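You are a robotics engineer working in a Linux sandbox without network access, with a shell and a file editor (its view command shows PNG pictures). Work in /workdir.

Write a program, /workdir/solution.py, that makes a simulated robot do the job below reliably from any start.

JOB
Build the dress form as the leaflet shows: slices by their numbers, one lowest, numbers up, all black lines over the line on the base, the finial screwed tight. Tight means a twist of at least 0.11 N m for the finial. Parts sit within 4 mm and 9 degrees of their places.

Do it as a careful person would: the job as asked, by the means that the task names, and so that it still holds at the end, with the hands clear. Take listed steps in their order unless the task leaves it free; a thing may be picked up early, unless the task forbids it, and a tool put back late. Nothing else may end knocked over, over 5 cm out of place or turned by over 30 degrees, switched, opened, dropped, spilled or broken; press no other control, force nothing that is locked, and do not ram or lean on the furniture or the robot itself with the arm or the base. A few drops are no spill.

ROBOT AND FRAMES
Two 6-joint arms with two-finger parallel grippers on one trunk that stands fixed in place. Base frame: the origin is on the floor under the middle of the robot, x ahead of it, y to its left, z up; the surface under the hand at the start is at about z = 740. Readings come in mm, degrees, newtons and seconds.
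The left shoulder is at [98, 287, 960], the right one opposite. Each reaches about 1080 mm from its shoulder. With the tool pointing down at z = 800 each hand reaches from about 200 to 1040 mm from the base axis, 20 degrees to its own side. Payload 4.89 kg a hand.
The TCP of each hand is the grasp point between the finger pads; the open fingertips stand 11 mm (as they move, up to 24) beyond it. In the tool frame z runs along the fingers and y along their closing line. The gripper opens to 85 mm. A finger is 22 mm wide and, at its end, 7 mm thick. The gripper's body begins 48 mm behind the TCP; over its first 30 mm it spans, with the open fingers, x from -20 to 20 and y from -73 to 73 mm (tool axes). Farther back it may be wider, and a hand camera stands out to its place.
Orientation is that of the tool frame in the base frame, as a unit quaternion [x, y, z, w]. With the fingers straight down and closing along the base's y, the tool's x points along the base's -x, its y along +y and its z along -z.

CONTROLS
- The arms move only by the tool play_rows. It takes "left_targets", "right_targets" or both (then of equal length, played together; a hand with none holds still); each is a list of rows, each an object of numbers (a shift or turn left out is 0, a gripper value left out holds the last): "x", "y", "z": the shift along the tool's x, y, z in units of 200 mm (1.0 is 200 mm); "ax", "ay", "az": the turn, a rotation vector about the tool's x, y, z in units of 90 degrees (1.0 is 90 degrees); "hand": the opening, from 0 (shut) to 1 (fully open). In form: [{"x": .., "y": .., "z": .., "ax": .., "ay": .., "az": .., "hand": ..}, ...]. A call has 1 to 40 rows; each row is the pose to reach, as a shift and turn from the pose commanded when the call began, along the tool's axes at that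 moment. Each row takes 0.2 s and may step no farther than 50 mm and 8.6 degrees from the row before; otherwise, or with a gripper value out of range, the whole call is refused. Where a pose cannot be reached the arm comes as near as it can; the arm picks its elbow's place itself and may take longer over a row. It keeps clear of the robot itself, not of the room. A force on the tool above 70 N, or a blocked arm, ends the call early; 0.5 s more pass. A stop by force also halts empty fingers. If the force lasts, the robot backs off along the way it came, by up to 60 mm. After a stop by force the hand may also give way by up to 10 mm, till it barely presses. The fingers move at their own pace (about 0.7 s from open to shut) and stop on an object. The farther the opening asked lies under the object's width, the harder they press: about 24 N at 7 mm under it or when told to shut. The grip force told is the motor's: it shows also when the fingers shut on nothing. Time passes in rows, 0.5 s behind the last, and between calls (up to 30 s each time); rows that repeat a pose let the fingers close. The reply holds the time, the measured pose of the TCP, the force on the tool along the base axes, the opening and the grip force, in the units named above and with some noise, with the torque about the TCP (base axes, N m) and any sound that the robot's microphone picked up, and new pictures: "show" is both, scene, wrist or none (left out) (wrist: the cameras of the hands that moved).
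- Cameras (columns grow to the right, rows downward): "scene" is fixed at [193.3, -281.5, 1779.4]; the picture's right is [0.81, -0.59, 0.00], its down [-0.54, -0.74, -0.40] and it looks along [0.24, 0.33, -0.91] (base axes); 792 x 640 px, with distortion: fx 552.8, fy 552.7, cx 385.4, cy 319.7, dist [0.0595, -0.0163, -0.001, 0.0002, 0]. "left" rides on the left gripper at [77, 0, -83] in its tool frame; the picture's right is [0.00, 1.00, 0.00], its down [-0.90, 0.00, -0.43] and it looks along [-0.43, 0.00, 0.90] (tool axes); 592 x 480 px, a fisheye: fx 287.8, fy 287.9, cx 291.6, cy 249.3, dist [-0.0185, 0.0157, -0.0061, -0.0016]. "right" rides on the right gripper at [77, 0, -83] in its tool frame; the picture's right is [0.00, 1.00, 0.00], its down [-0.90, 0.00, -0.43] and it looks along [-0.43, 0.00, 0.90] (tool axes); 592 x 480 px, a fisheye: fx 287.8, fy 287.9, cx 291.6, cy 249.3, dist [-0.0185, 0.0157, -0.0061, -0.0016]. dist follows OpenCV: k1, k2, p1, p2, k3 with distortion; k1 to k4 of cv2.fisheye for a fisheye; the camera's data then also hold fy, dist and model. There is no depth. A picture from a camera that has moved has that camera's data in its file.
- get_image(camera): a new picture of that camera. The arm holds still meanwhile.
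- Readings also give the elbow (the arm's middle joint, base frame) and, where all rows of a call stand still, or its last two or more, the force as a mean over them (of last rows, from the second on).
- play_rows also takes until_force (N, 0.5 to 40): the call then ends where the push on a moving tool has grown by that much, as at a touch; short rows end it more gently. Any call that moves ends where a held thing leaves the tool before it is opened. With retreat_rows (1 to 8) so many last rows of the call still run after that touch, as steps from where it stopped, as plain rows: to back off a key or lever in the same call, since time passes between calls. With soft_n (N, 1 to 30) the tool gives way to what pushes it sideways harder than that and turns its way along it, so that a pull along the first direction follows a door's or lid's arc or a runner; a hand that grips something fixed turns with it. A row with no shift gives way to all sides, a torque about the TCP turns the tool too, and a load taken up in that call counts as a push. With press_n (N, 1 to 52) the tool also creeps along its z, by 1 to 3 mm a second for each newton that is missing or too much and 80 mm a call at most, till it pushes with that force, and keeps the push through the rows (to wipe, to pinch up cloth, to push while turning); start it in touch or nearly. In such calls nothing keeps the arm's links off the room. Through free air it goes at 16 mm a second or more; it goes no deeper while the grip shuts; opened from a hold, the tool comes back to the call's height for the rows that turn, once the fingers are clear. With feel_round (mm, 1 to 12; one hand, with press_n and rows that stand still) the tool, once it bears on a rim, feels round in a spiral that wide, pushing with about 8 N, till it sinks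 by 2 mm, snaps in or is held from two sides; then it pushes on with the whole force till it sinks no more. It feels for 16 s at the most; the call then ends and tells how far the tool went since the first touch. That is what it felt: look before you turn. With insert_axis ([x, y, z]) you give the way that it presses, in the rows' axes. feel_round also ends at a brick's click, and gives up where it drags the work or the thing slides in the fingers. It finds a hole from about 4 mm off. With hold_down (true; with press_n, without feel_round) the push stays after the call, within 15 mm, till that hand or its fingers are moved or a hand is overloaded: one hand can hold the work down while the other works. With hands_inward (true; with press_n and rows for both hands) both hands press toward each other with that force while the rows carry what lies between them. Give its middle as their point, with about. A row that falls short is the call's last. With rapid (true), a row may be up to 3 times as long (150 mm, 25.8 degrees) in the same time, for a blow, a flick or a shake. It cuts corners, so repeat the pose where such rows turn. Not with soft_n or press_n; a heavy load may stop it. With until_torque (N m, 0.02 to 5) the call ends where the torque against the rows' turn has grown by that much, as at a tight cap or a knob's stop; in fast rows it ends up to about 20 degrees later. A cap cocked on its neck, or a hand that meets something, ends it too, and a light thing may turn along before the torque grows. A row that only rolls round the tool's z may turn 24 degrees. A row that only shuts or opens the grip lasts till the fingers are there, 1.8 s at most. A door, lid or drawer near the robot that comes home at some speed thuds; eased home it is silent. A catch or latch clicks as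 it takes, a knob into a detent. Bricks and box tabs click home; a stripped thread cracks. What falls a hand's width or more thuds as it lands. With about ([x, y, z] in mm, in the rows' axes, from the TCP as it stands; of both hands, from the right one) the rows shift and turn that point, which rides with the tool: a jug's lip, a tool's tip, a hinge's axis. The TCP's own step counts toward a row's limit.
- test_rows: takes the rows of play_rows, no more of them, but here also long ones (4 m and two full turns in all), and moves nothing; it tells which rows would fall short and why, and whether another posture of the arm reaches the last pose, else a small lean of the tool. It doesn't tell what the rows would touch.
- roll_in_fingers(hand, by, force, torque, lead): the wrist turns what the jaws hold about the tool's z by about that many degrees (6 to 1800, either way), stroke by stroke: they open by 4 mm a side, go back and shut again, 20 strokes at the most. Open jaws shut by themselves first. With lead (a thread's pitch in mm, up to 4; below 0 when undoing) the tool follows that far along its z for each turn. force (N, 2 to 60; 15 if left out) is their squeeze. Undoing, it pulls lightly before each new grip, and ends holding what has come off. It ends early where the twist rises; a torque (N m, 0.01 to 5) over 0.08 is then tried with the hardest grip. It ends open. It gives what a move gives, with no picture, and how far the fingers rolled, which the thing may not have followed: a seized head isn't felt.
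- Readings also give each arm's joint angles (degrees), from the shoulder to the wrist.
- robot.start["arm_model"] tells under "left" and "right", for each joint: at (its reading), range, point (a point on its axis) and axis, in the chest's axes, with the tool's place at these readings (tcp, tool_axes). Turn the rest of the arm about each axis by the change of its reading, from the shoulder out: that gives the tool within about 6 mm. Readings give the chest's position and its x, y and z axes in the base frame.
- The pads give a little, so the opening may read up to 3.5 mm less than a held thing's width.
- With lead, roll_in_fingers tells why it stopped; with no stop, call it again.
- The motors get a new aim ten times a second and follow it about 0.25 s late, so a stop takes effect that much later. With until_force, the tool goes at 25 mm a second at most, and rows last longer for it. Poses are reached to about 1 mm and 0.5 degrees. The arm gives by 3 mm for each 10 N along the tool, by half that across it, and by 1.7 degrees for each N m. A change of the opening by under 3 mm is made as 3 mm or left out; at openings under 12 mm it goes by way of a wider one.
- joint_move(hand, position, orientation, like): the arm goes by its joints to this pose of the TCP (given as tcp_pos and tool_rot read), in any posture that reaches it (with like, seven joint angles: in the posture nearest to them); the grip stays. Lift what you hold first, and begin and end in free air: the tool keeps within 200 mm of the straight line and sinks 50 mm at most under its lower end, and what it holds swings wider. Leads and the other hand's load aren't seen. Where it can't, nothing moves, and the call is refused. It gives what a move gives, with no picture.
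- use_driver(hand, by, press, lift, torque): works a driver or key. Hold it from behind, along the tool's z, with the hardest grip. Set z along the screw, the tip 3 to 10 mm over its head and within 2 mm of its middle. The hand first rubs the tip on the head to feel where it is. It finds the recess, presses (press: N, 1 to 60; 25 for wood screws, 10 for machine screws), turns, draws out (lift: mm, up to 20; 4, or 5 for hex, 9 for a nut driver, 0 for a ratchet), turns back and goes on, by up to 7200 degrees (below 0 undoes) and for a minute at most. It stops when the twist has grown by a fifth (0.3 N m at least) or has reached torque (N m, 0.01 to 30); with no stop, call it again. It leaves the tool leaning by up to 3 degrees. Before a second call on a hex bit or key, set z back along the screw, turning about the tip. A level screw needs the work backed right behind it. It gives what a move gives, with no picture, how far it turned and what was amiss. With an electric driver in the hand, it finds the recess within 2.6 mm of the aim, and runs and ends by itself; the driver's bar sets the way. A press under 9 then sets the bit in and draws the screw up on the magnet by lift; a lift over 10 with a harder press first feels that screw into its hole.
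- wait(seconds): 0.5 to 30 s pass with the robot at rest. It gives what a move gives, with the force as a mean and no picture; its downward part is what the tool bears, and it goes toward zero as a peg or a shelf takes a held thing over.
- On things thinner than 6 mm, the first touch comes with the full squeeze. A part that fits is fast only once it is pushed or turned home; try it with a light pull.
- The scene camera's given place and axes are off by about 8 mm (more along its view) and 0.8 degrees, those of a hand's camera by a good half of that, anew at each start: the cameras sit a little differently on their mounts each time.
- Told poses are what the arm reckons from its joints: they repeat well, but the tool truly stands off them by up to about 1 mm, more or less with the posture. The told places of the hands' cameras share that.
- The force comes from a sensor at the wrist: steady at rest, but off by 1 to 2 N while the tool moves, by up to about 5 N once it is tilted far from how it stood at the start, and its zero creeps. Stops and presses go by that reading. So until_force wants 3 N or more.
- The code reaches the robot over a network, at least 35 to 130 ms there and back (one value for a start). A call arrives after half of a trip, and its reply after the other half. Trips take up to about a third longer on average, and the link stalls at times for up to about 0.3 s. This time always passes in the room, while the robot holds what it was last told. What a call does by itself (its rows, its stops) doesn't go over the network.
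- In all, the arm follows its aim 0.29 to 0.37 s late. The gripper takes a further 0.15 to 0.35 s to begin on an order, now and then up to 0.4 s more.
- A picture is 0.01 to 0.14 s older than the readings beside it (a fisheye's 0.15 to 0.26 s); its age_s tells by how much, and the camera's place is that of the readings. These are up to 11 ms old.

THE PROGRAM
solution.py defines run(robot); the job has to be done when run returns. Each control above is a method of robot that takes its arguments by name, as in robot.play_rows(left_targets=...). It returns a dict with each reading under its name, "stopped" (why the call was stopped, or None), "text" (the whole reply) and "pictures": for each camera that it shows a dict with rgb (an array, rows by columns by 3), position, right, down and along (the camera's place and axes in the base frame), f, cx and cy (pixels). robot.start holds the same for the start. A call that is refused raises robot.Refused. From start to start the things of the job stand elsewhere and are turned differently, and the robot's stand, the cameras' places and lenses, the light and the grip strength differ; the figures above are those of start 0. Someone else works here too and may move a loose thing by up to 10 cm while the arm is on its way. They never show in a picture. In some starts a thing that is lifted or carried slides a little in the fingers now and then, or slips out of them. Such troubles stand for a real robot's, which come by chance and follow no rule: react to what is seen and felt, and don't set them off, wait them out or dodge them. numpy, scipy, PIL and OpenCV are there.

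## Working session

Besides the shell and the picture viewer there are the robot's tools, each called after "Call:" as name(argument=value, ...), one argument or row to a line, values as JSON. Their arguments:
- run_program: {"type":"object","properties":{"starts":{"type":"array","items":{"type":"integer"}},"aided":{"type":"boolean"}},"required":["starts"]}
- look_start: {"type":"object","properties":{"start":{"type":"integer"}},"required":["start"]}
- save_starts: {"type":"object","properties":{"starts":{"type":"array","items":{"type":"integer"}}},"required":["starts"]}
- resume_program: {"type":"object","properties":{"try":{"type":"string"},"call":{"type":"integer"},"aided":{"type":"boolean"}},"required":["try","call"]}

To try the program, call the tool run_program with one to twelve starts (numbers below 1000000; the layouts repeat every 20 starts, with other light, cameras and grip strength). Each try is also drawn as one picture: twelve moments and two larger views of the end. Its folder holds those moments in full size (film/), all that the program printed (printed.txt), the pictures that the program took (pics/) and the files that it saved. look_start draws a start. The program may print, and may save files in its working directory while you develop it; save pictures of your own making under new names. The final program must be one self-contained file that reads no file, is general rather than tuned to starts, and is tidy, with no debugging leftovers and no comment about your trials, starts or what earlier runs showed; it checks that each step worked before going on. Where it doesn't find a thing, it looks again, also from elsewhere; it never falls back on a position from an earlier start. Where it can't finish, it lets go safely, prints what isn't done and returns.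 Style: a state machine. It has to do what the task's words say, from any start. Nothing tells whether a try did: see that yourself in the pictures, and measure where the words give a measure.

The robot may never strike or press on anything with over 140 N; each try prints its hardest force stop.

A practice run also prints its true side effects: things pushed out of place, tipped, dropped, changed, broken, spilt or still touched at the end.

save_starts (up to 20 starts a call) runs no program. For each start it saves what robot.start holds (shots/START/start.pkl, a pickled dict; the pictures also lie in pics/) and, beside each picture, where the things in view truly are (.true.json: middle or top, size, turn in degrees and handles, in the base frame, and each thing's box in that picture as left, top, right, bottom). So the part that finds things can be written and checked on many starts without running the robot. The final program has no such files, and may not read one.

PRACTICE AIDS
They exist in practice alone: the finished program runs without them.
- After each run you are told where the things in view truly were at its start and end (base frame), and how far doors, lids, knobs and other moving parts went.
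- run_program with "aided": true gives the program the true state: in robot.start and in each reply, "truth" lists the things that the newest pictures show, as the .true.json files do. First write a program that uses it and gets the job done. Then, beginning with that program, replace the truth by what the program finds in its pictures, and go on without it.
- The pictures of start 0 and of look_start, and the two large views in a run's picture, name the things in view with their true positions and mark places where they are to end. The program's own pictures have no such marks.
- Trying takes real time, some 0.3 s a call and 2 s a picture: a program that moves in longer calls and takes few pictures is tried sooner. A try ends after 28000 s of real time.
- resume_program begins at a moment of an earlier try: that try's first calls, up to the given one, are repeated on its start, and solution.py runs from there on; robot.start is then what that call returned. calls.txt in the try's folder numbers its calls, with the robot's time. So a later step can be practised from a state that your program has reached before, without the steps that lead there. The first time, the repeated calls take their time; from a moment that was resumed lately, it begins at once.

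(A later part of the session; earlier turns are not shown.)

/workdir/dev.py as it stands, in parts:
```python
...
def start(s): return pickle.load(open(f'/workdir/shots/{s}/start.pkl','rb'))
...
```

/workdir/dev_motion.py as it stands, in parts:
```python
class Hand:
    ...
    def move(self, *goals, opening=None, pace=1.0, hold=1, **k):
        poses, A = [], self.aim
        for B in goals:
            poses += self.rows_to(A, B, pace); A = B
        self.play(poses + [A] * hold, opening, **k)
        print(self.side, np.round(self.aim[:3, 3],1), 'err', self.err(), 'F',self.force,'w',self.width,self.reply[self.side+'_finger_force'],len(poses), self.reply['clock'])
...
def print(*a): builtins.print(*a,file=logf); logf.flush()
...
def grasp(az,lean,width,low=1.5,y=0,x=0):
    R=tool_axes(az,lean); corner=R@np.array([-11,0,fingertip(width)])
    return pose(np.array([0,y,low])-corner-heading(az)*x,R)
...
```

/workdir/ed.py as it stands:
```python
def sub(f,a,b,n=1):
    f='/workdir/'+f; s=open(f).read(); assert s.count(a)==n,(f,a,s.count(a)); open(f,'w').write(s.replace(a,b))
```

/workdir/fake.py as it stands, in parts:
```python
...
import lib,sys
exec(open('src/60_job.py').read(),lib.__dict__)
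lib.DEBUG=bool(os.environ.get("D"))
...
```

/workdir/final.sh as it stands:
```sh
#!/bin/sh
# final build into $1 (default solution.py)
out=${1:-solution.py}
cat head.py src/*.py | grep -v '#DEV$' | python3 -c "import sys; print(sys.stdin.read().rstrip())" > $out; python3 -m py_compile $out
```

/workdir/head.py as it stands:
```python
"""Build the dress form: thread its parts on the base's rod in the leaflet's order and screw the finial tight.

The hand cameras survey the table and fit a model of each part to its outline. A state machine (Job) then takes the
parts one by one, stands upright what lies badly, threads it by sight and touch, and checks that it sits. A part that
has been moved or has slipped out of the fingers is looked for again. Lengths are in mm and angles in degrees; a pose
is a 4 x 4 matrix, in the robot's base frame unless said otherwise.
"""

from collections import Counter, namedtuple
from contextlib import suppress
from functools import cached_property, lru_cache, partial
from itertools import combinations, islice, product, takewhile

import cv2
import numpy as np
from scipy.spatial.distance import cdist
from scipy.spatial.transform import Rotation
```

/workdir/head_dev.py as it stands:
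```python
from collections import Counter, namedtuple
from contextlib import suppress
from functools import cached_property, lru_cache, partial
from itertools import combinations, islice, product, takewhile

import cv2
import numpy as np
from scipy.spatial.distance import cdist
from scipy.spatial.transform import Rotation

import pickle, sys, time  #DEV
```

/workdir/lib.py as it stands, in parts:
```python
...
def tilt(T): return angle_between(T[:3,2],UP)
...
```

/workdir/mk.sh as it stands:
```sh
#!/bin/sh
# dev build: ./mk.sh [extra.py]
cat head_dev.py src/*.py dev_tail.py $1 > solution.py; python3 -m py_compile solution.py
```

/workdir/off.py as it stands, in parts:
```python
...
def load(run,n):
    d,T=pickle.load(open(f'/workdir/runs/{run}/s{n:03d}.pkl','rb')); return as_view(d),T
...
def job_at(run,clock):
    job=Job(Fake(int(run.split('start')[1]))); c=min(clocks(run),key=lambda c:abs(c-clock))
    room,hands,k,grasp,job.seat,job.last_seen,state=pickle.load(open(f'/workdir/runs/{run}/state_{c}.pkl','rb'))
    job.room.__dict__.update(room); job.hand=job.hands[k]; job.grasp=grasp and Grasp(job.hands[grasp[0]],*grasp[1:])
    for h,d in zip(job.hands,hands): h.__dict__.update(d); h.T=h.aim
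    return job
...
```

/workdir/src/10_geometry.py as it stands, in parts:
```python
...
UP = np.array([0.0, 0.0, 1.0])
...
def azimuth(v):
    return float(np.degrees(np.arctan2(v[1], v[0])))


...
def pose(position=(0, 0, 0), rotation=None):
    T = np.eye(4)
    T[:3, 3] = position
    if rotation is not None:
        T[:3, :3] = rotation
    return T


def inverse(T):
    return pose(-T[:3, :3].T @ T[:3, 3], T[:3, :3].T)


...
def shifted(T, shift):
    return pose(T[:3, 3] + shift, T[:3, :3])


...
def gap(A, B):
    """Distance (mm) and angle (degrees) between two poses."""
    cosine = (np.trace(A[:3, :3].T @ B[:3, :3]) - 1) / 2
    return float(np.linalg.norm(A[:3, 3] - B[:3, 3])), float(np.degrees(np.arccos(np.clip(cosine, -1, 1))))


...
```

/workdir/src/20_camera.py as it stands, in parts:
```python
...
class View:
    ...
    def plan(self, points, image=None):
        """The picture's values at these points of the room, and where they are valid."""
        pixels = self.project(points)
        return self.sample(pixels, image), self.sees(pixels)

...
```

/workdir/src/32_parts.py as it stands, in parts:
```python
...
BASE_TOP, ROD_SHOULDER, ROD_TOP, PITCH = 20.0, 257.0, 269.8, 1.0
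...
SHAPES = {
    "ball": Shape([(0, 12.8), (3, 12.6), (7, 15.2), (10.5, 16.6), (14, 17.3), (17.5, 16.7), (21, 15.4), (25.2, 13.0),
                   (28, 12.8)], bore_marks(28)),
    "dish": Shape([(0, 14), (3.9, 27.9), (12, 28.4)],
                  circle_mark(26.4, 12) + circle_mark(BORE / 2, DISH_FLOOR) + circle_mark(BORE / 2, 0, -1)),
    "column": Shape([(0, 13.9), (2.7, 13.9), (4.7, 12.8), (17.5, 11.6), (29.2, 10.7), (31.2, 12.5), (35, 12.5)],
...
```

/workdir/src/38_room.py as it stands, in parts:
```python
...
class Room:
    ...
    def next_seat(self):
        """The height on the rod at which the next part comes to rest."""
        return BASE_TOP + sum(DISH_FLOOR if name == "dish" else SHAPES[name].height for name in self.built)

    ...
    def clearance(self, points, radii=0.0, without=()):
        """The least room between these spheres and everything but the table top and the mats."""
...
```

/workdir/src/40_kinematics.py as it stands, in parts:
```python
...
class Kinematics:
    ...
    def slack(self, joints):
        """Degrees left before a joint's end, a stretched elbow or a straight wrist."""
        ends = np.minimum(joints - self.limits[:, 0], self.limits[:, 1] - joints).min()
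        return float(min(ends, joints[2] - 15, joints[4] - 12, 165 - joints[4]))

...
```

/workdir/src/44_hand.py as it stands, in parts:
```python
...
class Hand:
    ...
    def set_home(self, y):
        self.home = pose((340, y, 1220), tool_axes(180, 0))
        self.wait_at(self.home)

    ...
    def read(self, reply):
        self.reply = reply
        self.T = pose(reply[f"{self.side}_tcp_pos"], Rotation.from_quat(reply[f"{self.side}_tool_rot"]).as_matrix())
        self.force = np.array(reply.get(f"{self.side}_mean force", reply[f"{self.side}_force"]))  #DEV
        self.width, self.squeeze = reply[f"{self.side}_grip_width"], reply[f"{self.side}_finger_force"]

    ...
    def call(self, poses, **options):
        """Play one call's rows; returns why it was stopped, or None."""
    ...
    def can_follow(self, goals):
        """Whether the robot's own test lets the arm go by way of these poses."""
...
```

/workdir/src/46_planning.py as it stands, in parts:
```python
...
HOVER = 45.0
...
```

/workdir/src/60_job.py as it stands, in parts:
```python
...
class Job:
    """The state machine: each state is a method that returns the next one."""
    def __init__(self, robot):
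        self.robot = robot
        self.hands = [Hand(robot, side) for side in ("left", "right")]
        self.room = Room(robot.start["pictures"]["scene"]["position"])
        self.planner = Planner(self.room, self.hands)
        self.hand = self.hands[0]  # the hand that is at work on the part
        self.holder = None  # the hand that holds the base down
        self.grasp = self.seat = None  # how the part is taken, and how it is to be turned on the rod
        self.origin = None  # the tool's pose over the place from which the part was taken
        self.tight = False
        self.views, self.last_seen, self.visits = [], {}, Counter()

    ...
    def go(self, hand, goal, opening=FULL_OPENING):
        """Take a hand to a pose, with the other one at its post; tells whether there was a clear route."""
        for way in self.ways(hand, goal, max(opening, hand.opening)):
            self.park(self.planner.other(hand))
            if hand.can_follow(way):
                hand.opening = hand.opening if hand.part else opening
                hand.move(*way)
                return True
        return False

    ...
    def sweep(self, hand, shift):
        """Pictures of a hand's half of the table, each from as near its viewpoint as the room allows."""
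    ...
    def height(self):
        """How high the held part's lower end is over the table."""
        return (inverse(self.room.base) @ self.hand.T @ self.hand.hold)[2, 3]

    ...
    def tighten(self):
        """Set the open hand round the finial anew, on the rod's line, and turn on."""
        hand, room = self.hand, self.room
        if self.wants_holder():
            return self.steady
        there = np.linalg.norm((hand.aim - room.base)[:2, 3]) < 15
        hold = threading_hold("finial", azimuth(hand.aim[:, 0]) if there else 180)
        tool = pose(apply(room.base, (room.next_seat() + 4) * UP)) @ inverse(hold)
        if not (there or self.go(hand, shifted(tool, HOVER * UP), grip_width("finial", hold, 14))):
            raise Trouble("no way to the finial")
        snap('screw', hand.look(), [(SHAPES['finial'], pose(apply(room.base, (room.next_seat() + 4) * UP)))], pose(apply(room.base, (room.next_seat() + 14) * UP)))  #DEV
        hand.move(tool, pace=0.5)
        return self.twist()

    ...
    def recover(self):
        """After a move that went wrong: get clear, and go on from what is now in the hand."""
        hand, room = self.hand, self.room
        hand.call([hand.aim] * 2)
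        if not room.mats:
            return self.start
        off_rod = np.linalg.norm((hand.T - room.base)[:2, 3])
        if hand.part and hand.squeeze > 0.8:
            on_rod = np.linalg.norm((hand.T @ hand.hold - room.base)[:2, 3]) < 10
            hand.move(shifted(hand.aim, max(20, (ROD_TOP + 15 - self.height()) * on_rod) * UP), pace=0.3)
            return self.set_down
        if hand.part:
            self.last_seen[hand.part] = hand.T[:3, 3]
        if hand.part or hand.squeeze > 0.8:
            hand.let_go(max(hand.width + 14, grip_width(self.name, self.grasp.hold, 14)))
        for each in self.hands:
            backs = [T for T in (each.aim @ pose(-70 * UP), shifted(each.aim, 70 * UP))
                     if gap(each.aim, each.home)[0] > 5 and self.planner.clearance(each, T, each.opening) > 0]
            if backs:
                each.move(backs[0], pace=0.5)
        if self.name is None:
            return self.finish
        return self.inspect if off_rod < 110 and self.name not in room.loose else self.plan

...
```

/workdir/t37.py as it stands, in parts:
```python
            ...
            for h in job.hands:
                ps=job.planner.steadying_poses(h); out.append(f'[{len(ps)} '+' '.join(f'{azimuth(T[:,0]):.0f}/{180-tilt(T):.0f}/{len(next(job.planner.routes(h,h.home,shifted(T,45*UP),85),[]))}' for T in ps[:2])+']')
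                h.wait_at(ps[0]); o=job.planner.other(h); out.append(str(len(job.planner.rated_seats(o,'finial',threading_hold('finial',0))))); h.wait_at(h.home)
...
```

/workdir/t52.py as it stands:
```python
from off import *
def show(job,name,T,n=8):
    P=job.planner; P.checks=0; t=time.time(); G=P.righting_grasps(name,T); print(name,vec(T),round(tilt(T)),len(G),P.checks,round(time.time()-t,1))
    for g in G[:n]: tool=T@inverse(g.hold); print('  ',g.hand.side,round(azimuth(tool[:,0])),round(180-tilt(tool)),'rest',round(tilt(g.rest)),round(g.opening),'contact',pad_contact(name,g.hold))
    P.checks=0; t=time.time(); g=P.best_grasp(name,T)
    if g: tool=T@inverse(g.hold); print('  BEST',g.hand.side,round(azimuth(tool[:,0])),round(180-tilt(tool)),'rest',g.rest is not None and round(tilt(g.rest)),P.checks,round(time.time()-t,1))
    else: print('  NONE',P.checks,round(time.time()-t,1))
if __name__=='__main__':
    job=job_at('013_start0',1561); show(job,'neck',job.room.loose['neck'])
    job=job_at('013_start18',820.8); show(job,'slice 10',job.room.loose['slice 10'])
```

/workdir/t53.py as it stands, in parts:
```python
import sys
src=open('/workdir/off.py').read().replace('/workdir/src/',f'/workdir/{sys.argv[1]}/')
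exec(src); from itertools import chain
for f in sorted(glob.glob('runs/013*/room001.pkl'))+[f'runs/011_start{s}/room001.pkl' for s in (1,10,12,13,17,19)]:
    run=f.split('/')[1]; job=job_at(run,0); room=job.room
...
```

```bash
cd /workdir && python3 - <<'E'
from ed import sub
sub('src/40_kinematics.py','''        """Degrees left before a joint's end, a stretched elbow or a straight wrist."""''','''        """Degrees left before a joint's end, a stretched or folded elbow or a straight wrist."""''')
sub('src/40_kinematics.py','''joints[2] - 15, joints[4] - 12''','''joints[2] - 15, 161 - joints[2], joints[4] - 12''')
sub('src/60_job.py','''        self.origin = None  # the tool's pose over the place from which the part was taken
''','''        self.origin = None  # the tool's pose over the place from which the part was taken
        self.goal = None  # where the latest route led
''')
sub('src/60_job.py','''                hand.opening = hand.opening if hand.part else opening
                hand.move(*way)
''','''                self.goal, hand.opening = goal, hand.opening if hand.part else opening
                hand.move(*way)
''')
sub('src/60_job.py','''        hand, room = self.hand, self.room
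        hand.call([hand.aim] * 2)
        if not room.mats:
            return self.start
''','''        hand, room = self.hand, self.room
        if not room.mats:
            return self.start
        if "out of reach" in hand.reply["text"]:
            self.planner.failed.append(self.goal)
        hand.call([hand.aim] * 2)
''')
sub('src/60_job.py','''            hand.move(shifted(hand.aim, max(20, (ROD_TOP + 15 - self.height()) * on_rod) * UP), pace=0.3)
            return self.set_down
''','''            lifted = shifted(hand.aim, max(20, (ROD_TOP + 15 - self.height()) * on_rod) * UP)
            if on_rod or hand.can_follow([lifted]):
                hand.move(lifted, pace=0.3)
            return self.set_down
''')
sub('src/60_job.py','''            backs = [T for T in (each.aim @ pose(-70 * UP), shifted(each.aim, 70 * UP))
                     if gap(each.aim, each.home)[0] > 5 and self.planner.clearance(each, T, each.opening) > 0]
''','''            backs = [T for T in (each.aim @ pose(-70 * UP), shifted(each.aim, 70 * UP))
                     if gap(each.aim, each.home)[0] > 5 and self.planner.clearance(each, T, each.opening) > 0
                     and each.can_follow([T])]
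''')
E
(timeout 550 python3 t53.py src > tmp/new53.txt 2>&1 &) ; timeout 550 python3 t53.py src_ctx8 > tmp/old53.txt 2>&1; sleep 15; diff <(cut -d'[' -f1 tmp/old53.txt) <(cut -d'[' -f1 tmp/new53.txt); grep -c . tmp/new53.txt; grep NONE tmp/new53.txt
```

```text
3c3
< 3_16 r l l r r* l r l r r* l r l r l l l r r* 
---
> 3_16 r l l r r* l r l r r* l r l r l r l r r* 
6,7c6,7
< 3_3 r l r* r r r r l* l r* r r l r l* r l r r* 
< 3_4 r l l r* r l* r* l l r l r l r l* r l* r r 
---
> 3_3 r l r* r r r r l* l r* r r r r l* r l r r* 
> 3_4 r l l r* r l* r* l l r l r r r* l* r l* r r 
18
```

```bash
cd /workdir && cat t64.py; echo ------; cat t60.py; echo -----; cat off.py
```

```text
from t62 import *
for c in sys.argv[1:]:
    job,name,T=case(c); print(c,end=' '); chain_(job,name,T)
------
from t52 import *
def chain_(job,name,T):
    P=job.planner; out=[]; t=time.time(); P.checks=0
    for k in range(5):
        for h in job.hands: h.aim=h.home; h.part=None
        job.room.loose[name]=T; g=P.best_grasp(name,T)
        if g is None: out.append('NONE'); break
        tool=T@inverse(g.hold); out.append(f"{g.hand.side[0]} az{azimuth(tool[:,0]):.0f} lean{180-tilt(tool):.0f} room{P.pick_room(g.hand,name,T,g.hold)[0]:.0f}"+'L'*is_lengthwise(name,g.hold))
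        if g.rest is None: break
        g.hand.aim=over=shifted(tool,HOVER*UP); del job.room.loose[name]
        T=P.place_for(g.hand,name,g.hold,g.rest,over)[0]; out[-1]+=f' ->{tilt(T):.0f} at {T[0,3]:.0f},{T[1,3]:.0f}'
        if tilt(T)<75 and (name!='column' or tilt(T)<30) and (name!='finial' or tilt(T)<30): T=levelled(SHAPES[name],T,job.room)
    print(name,' | '.join(out),P.checks,round(time.time()-t),flush=True)
if __name__=='__main__':
  for run in sorted(glob.glob('runs/014*')):
    run=run[5:]; seen=set()
    for c in clocks(run):
        job=job_at(run,c); name=job.name
        if name in job.room.loose and tilt(job.room.loose[name])>45 and name not in seen:
            seen.add(name); print(run[9:],c,round(tilt(job.room.loose[name])),end=' '); chain_(job,name,job.room.loose[name])
  job=job_at('013_start0',1561); chain_(job,'neck',job.room.loose['neck'])
  job=job_at('013_start18',820.8); chain_(job,'slice 10',job.room.loose['slice 10'])
-----
import os; os.environ['OMP_NUM_THREADS']='1'
import glob, sys
exec(open('/workdir/head_dev.py').read())
for _f in sorted(glob.glob('/workdir/src/*.py')): exec(compile(open(_f).read(),_f,'exec'))
from dev import loadpic, truth, mont
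import dev
np.set_printoptions(precision=2,suppress=True,linewidth=180)
DEBUG=False
def note(*a):
    if DEBUG: print(*a)
def snap(*a,**k): pass
def keep_room(*a): pass
def vec(T): return np.concatenate([T[:3,3],Rotation.from_matrix(T[:3,:3]).as_rotvec(degrees=True)])
def as_view(d):
    v=View.__new__(View); v.__dict__.update(d); return v
def load(run,n):
    d,T=pickle.load(open(f'/workdir/runs/{run}/s{n:03d}.pkl','rb')); return as_view(d),T
def snaps(run,pat): return [(int(os.path.basename(f)[1:4]),os.path.basename(f)[5:-4]) for f in sorted(glob.glob(f'/workdir/runs/{run}/s???_{pat}.jpg'))]
class Fake:
    class Refused(Exception): pass
    def __init__(s,n): s.start=dev.start(n%20)
    def test_rows(s,**k): return {'text':'','stopped':None}
def clocks(run): return sorted(float(f.split('state_')[1][:-4]) for f in glob.glob(f'/workdir/runs/{run}/state_*.pkl'))
def job_at(run,clock):
    job=Job(Fake(int(run.split('start')[1]))); c=min(clocks(run),key=lambda c:abs(c-clock))
    room,hands,k,grasp,job.seat,job.last_seen,state=pickle.load(open(f'/workdir/runs/{run}/state_{c}.pkl','rb'))
    job.room.__dict__.update(room); job.hand=job.hands[k]; job.grasp=grasp and Grasp(job.hands[grasp[0]],*grasp[1:])
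    for h,d in zip(job.hands,hands): h.__dict__.update(d); h.T=h.aim
    return job
def room_at(run,n=None):
    f=sorted(glob.glob(f'/workdir/runs/{run}/room*.pkl'))[0] if n is None else f'/workdir/runs/{run}/room{n:03d}.pkl'
    d,m,vs=pickle.load(open(f,'rb')); r=Room([0,0,2000]); r.__dict__.update(d); return r,[as_view(v) for v in vs]
def overlay(v,things,c,mm=30,size=300):
    c=np.array(c,float); uv=v.project(c); d=np.linalg.norm(c-v.eye); h=mm/d*v.focal[0]; k=size/2/h
    M=np.array([[k,0,size/2-uv[0]*k],[0,k,size/2-uv[1]*k]])
    rgb=v.rgb[:,:,::-1].copy(); rgb[v.hidden>0,2]=np.maximum(rgb[v.hidden>0,2],90)
    im=cv2.warpAffine(rgb,M,(size,size),flags=cv2.INTER_CUBIC)
    im=(255*(im/255.)**0.7).astype(np.uint8)
    for sh,T in things:
        P=apply(T,sh.edges(apply(inverse(T),v.eye))[0])
        for p in (v.project(P)-uv)*k+size/2: cv2.circle(im,(int(p[0]*16),int(p[1]*16)),12,(0,255,0),-1,cv2.LINE_AA,4)
    return im
def grid(ims,cols,out='/workdir/tmp/a.png'):
    ims=list(ims); h,w=ims[0].shape[:2]; ims+= [np.zeros_like(ims[0])]*(-len(ims)%cols)
    cv2.imwrite(out,np.vstack([np.hstack(ims[i:i+cols]) for i in range(0,len(ims),cols)]))
def label(im,t): cv2.putText(im,str(t),(3,14),cv2.FONT_HERSHEY_SIMPLEX,0.45,(0,0,255),1,cv2.LINE_AA); return im
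```

```bash
cd /workdir && cat > t65.py <<'E'
import sys
exec(open('/workdir/off.py').read().replace('/workdir/src/',f'/workdir/{sys.argv[1]}/'))
seen=set()
for f in sorted(glob.glob('runs/01[45]*/room001.pkl'))+sorted(glob.glob('runs/013*/room001.pkl')):
    run=f.split('/')[1]; k=int(run.split('start')[1])%20
    if k in seen: continue
    seen.add(k); job=job_at(run,0); room=job.room; room.mats=[]; room.leaflet=None; room.loose={}
    job.hands[1].set_home(np.clip(room.wall + 230, -480, -320)); out=[]
    for h in job.hands:
        h.aim=h.home; h.opening=85
        h.move=lambda *g,h=h,**k: setattr(h,'aim',g[-1]); h.look=lambda h=h: h.aim
    for h in job.hands: out.append(' '.join(f'{azimuth(T[:,0]):.0f}/{180-tilt(T):.0f}' for T in job.sweep(h,0)))
    print(k,' | '.join(out),flush=True)
E
(python3 t65.py src > tmp/n65.txt 2>&1 &); python3 t65.py src_ctx8 > tmp/o65.txt 2>&1; sleep 8; diff tmp/o65.txt tmp/n65.txt; wc -l tmp/n65.txt
cat > exp.py <<'E'

def run(robot):
    robot.start["pictures"]["scene"] = {"position": (0, 0, 3000)}
    job = Job(robot)
    job.room.__dict__.update(pickle.load(open('/workdir/runs/013_start16/room001.pkl', 'rb'))[0])
    room = job.room; job.hands[1].set_home(job.hands[1].T[1, 3])
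    for name in list(SHAPES)[:15]:
        room.loose.pop(name, None); room.built[name] = pose(room.next_seat() * UP)
    job.goal = job.hand.aim
    print(job.recover().__name__, job.hand.T[:3, 3], len(job.planner.failed))
    print(job.plan().__name__, job.grasp.hand.side)
    print(job.go(job.hand, shifted(room.loose['slice 12'] @ inverse(job.grasp.hold), HOVER * UP), job.grasp.opening))
E
./mk.sh exp.py
```

```text
20 tmp/n65.txt
```

Call:
resume_program(
  try="019_start156",
  call=455,
  aided=true,
)

```text
start 156: the program ran to its end; ended at 854 s after 5 calls; force stops 0; side effects: none; picture: runs/023_start156/film.png
truly, at the start (base frame, mm): dress form base middle [536.0, -52.0, 875.0], turned 112.0 degrees; stem ball middle [422.0, -183.0, 762.0], turned 39.0 degrees; pin dish middle [476.0, 211.0, 754.0], turned -101.0 degrees; stem column middle [534.0, 148.0, 765.0], turned 14.0 degrees; hip plate middle [516.0, -185.0, 752.0], turned -124.0 degrees; body slice middle [422.0, -485.0, 751.0], turned -38.0 degrees; body slice middle [322.0, 231.0, 754.0], turned -93.0 degrees; body slice middle [307.0, -215.0, 754.0], turned 126.0 degrees; body slice middle [412.0, 320.0, 754.0], turned -105.0 degrees; body slice middle [451.0, 102.0, 754.0], turned -43.0 degrees; body slice middle [307.0, -485.0, 750.0], turned -175.0 degrees; body slice middle [331.0, 331.0, 754.0], turned -96.0 degrees; body slice middle [402.0, -325.0, 754.0], turned -96.0 degrees; body slice middle [394.0, 222.0, 754.0], turned -99.0 degrees; body slice middle [323.0, -325.0, 754.0], turned -87.0 degrees; body slice middle [488.0, 311.0, 754.0], turned -99.0 degrees
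truly, at the end (base frame, mm): dress form base middle [536.0, -52.0, 875.0], turned 112.0 degrees; stem ball middle [536.0, -52.0, 774.0], turned -146.0 degrees; pin dish middle [537.0, -52.0, 794.0], turned -105.0 degrees; stem column middle [537.0, -52.0, 808.0], turned 114.0 degrees; hip plate middle [536.0, -52.0, 830.0], turned -68.0 degrees; body slice middle [534.0, -53.0, 841.0], turned 112.0 degrees; body slice middle [534.0, -53.0, 853.0], turned 112.0 degrees; body slice middle [534.0, -53.0, 864.0], turned 112.0 degrees; body slice middle [535.0, -52.0, 876.0], turned 112.0 degrees; body slice middle [536.0, -52.0, 888.0], turned 112.0 degrees; body slice middle [537.0, -52.0, 900.0], turned 112.0 degrees; body slice middle [537.0, -52.0, 912.0], turned 112.0 degrees; body slice middle [540.0, -51.0, 924.0], turned 112.0 degrees; body slice middle [540.0, -51.0, 936.0], turned 113.0 degrees; body slice middle [540.0, -50.0, 948.0], turned 112.0 degrees; body slice middle [537.0, -51.0, 960.0], turned 112.0 degrees
plan [362.1 140.  814.1] 1
approach right
True
```

```bash
cd /workdir && ./final.sh && cut -c1-170 runs/023_start156/log.txt
```

```text
l 2  [362.1 140.  814.2] err [ 0.   0.  -0.1  0.   0.   0. ] F [-0.6   2.61 -0.92] w 84.7 0.0 t 841.3  
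grasp right [364.89 129.72 748.     0.     0.    98.86] tool az 99 lean 55 direct 57 
l 31  [ 340.  440. 1220.] err [ 1.5  -1.5   0.8   0.11 -0.   -0.23] F [ 0.6  0.2 -0.5] w 84.7 0.1 t 849.3  
r 19  [366.06 118.96 816.77] err [ 0.44  0.24  0.03 -0.2  -0.02  0.1 ] F [-0.5  2.  -1.1] w 57.2 0.0 t 853.9  
```

```bash
cd /workdir
./final.sh && cp solution.py tmp/final_v2.py && python3 lint.py solution.py | tail -5 && diff tmp/final_v1.py solution.py
```

```text
undefined []
unused ['run', 'slice_shape']
unused attrs []
unknown self attrs []
long []
1045c1045
<         """Degrees left before a joint's end, a stretched elbow or a straight wrist."""
---
>         """Degrees left before a joint's end, a stretched or folded elbow or a straight wrist."""
1047c1047
<         return float(min(ends, joints[2] - 15, joints[4] - 12, 165 - joints[4]))
---
>         return float(min(ends, joints[2] - 15, 161 - joints[2], joints[4] - 12, 165 - joints[4]))
1611a1612
>         self.goal = None  # where the latest route led
1652c1653
<                 hand.opening = hand.opening if hand.part else opening
---
>                 self.goal, hand.opening = goal, hand.opening if hand.part else opening
2059d2059
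<         hand.call([hand.aim] * 2)
2061a2062,2064
>         if "out of reach" in hand.reply["text"]:
>             self.planner.failed.append(self.goal)
>         hand.call([hand.aim] * 2)
2065c2068,2070
<             hand.move(shifted(hand.aim, max(20, (ROD_TOP + 15 - self.height()) * on_rod) * UP), pace=0.3)
---
>             lifted = shifted(hand.aim, max(20, (ROD_TOP + 15 - self.height()) * on_rod) * UP)
>             if on_rod or hand.can_follow([lifted]):
>                 hand.move(lifted, pace=0.3)
2073c2078,2079
<                      if gap(each.aim, each.home)[0] > 5 and self.planner.clearance(each, T, each.opening) > 0]
---
>                      if gap(each.aim, each.home)[0] > 5 and self.planner.clearance(each, T, each.opening) > 0
>                      and each.can_follow([T])]
```

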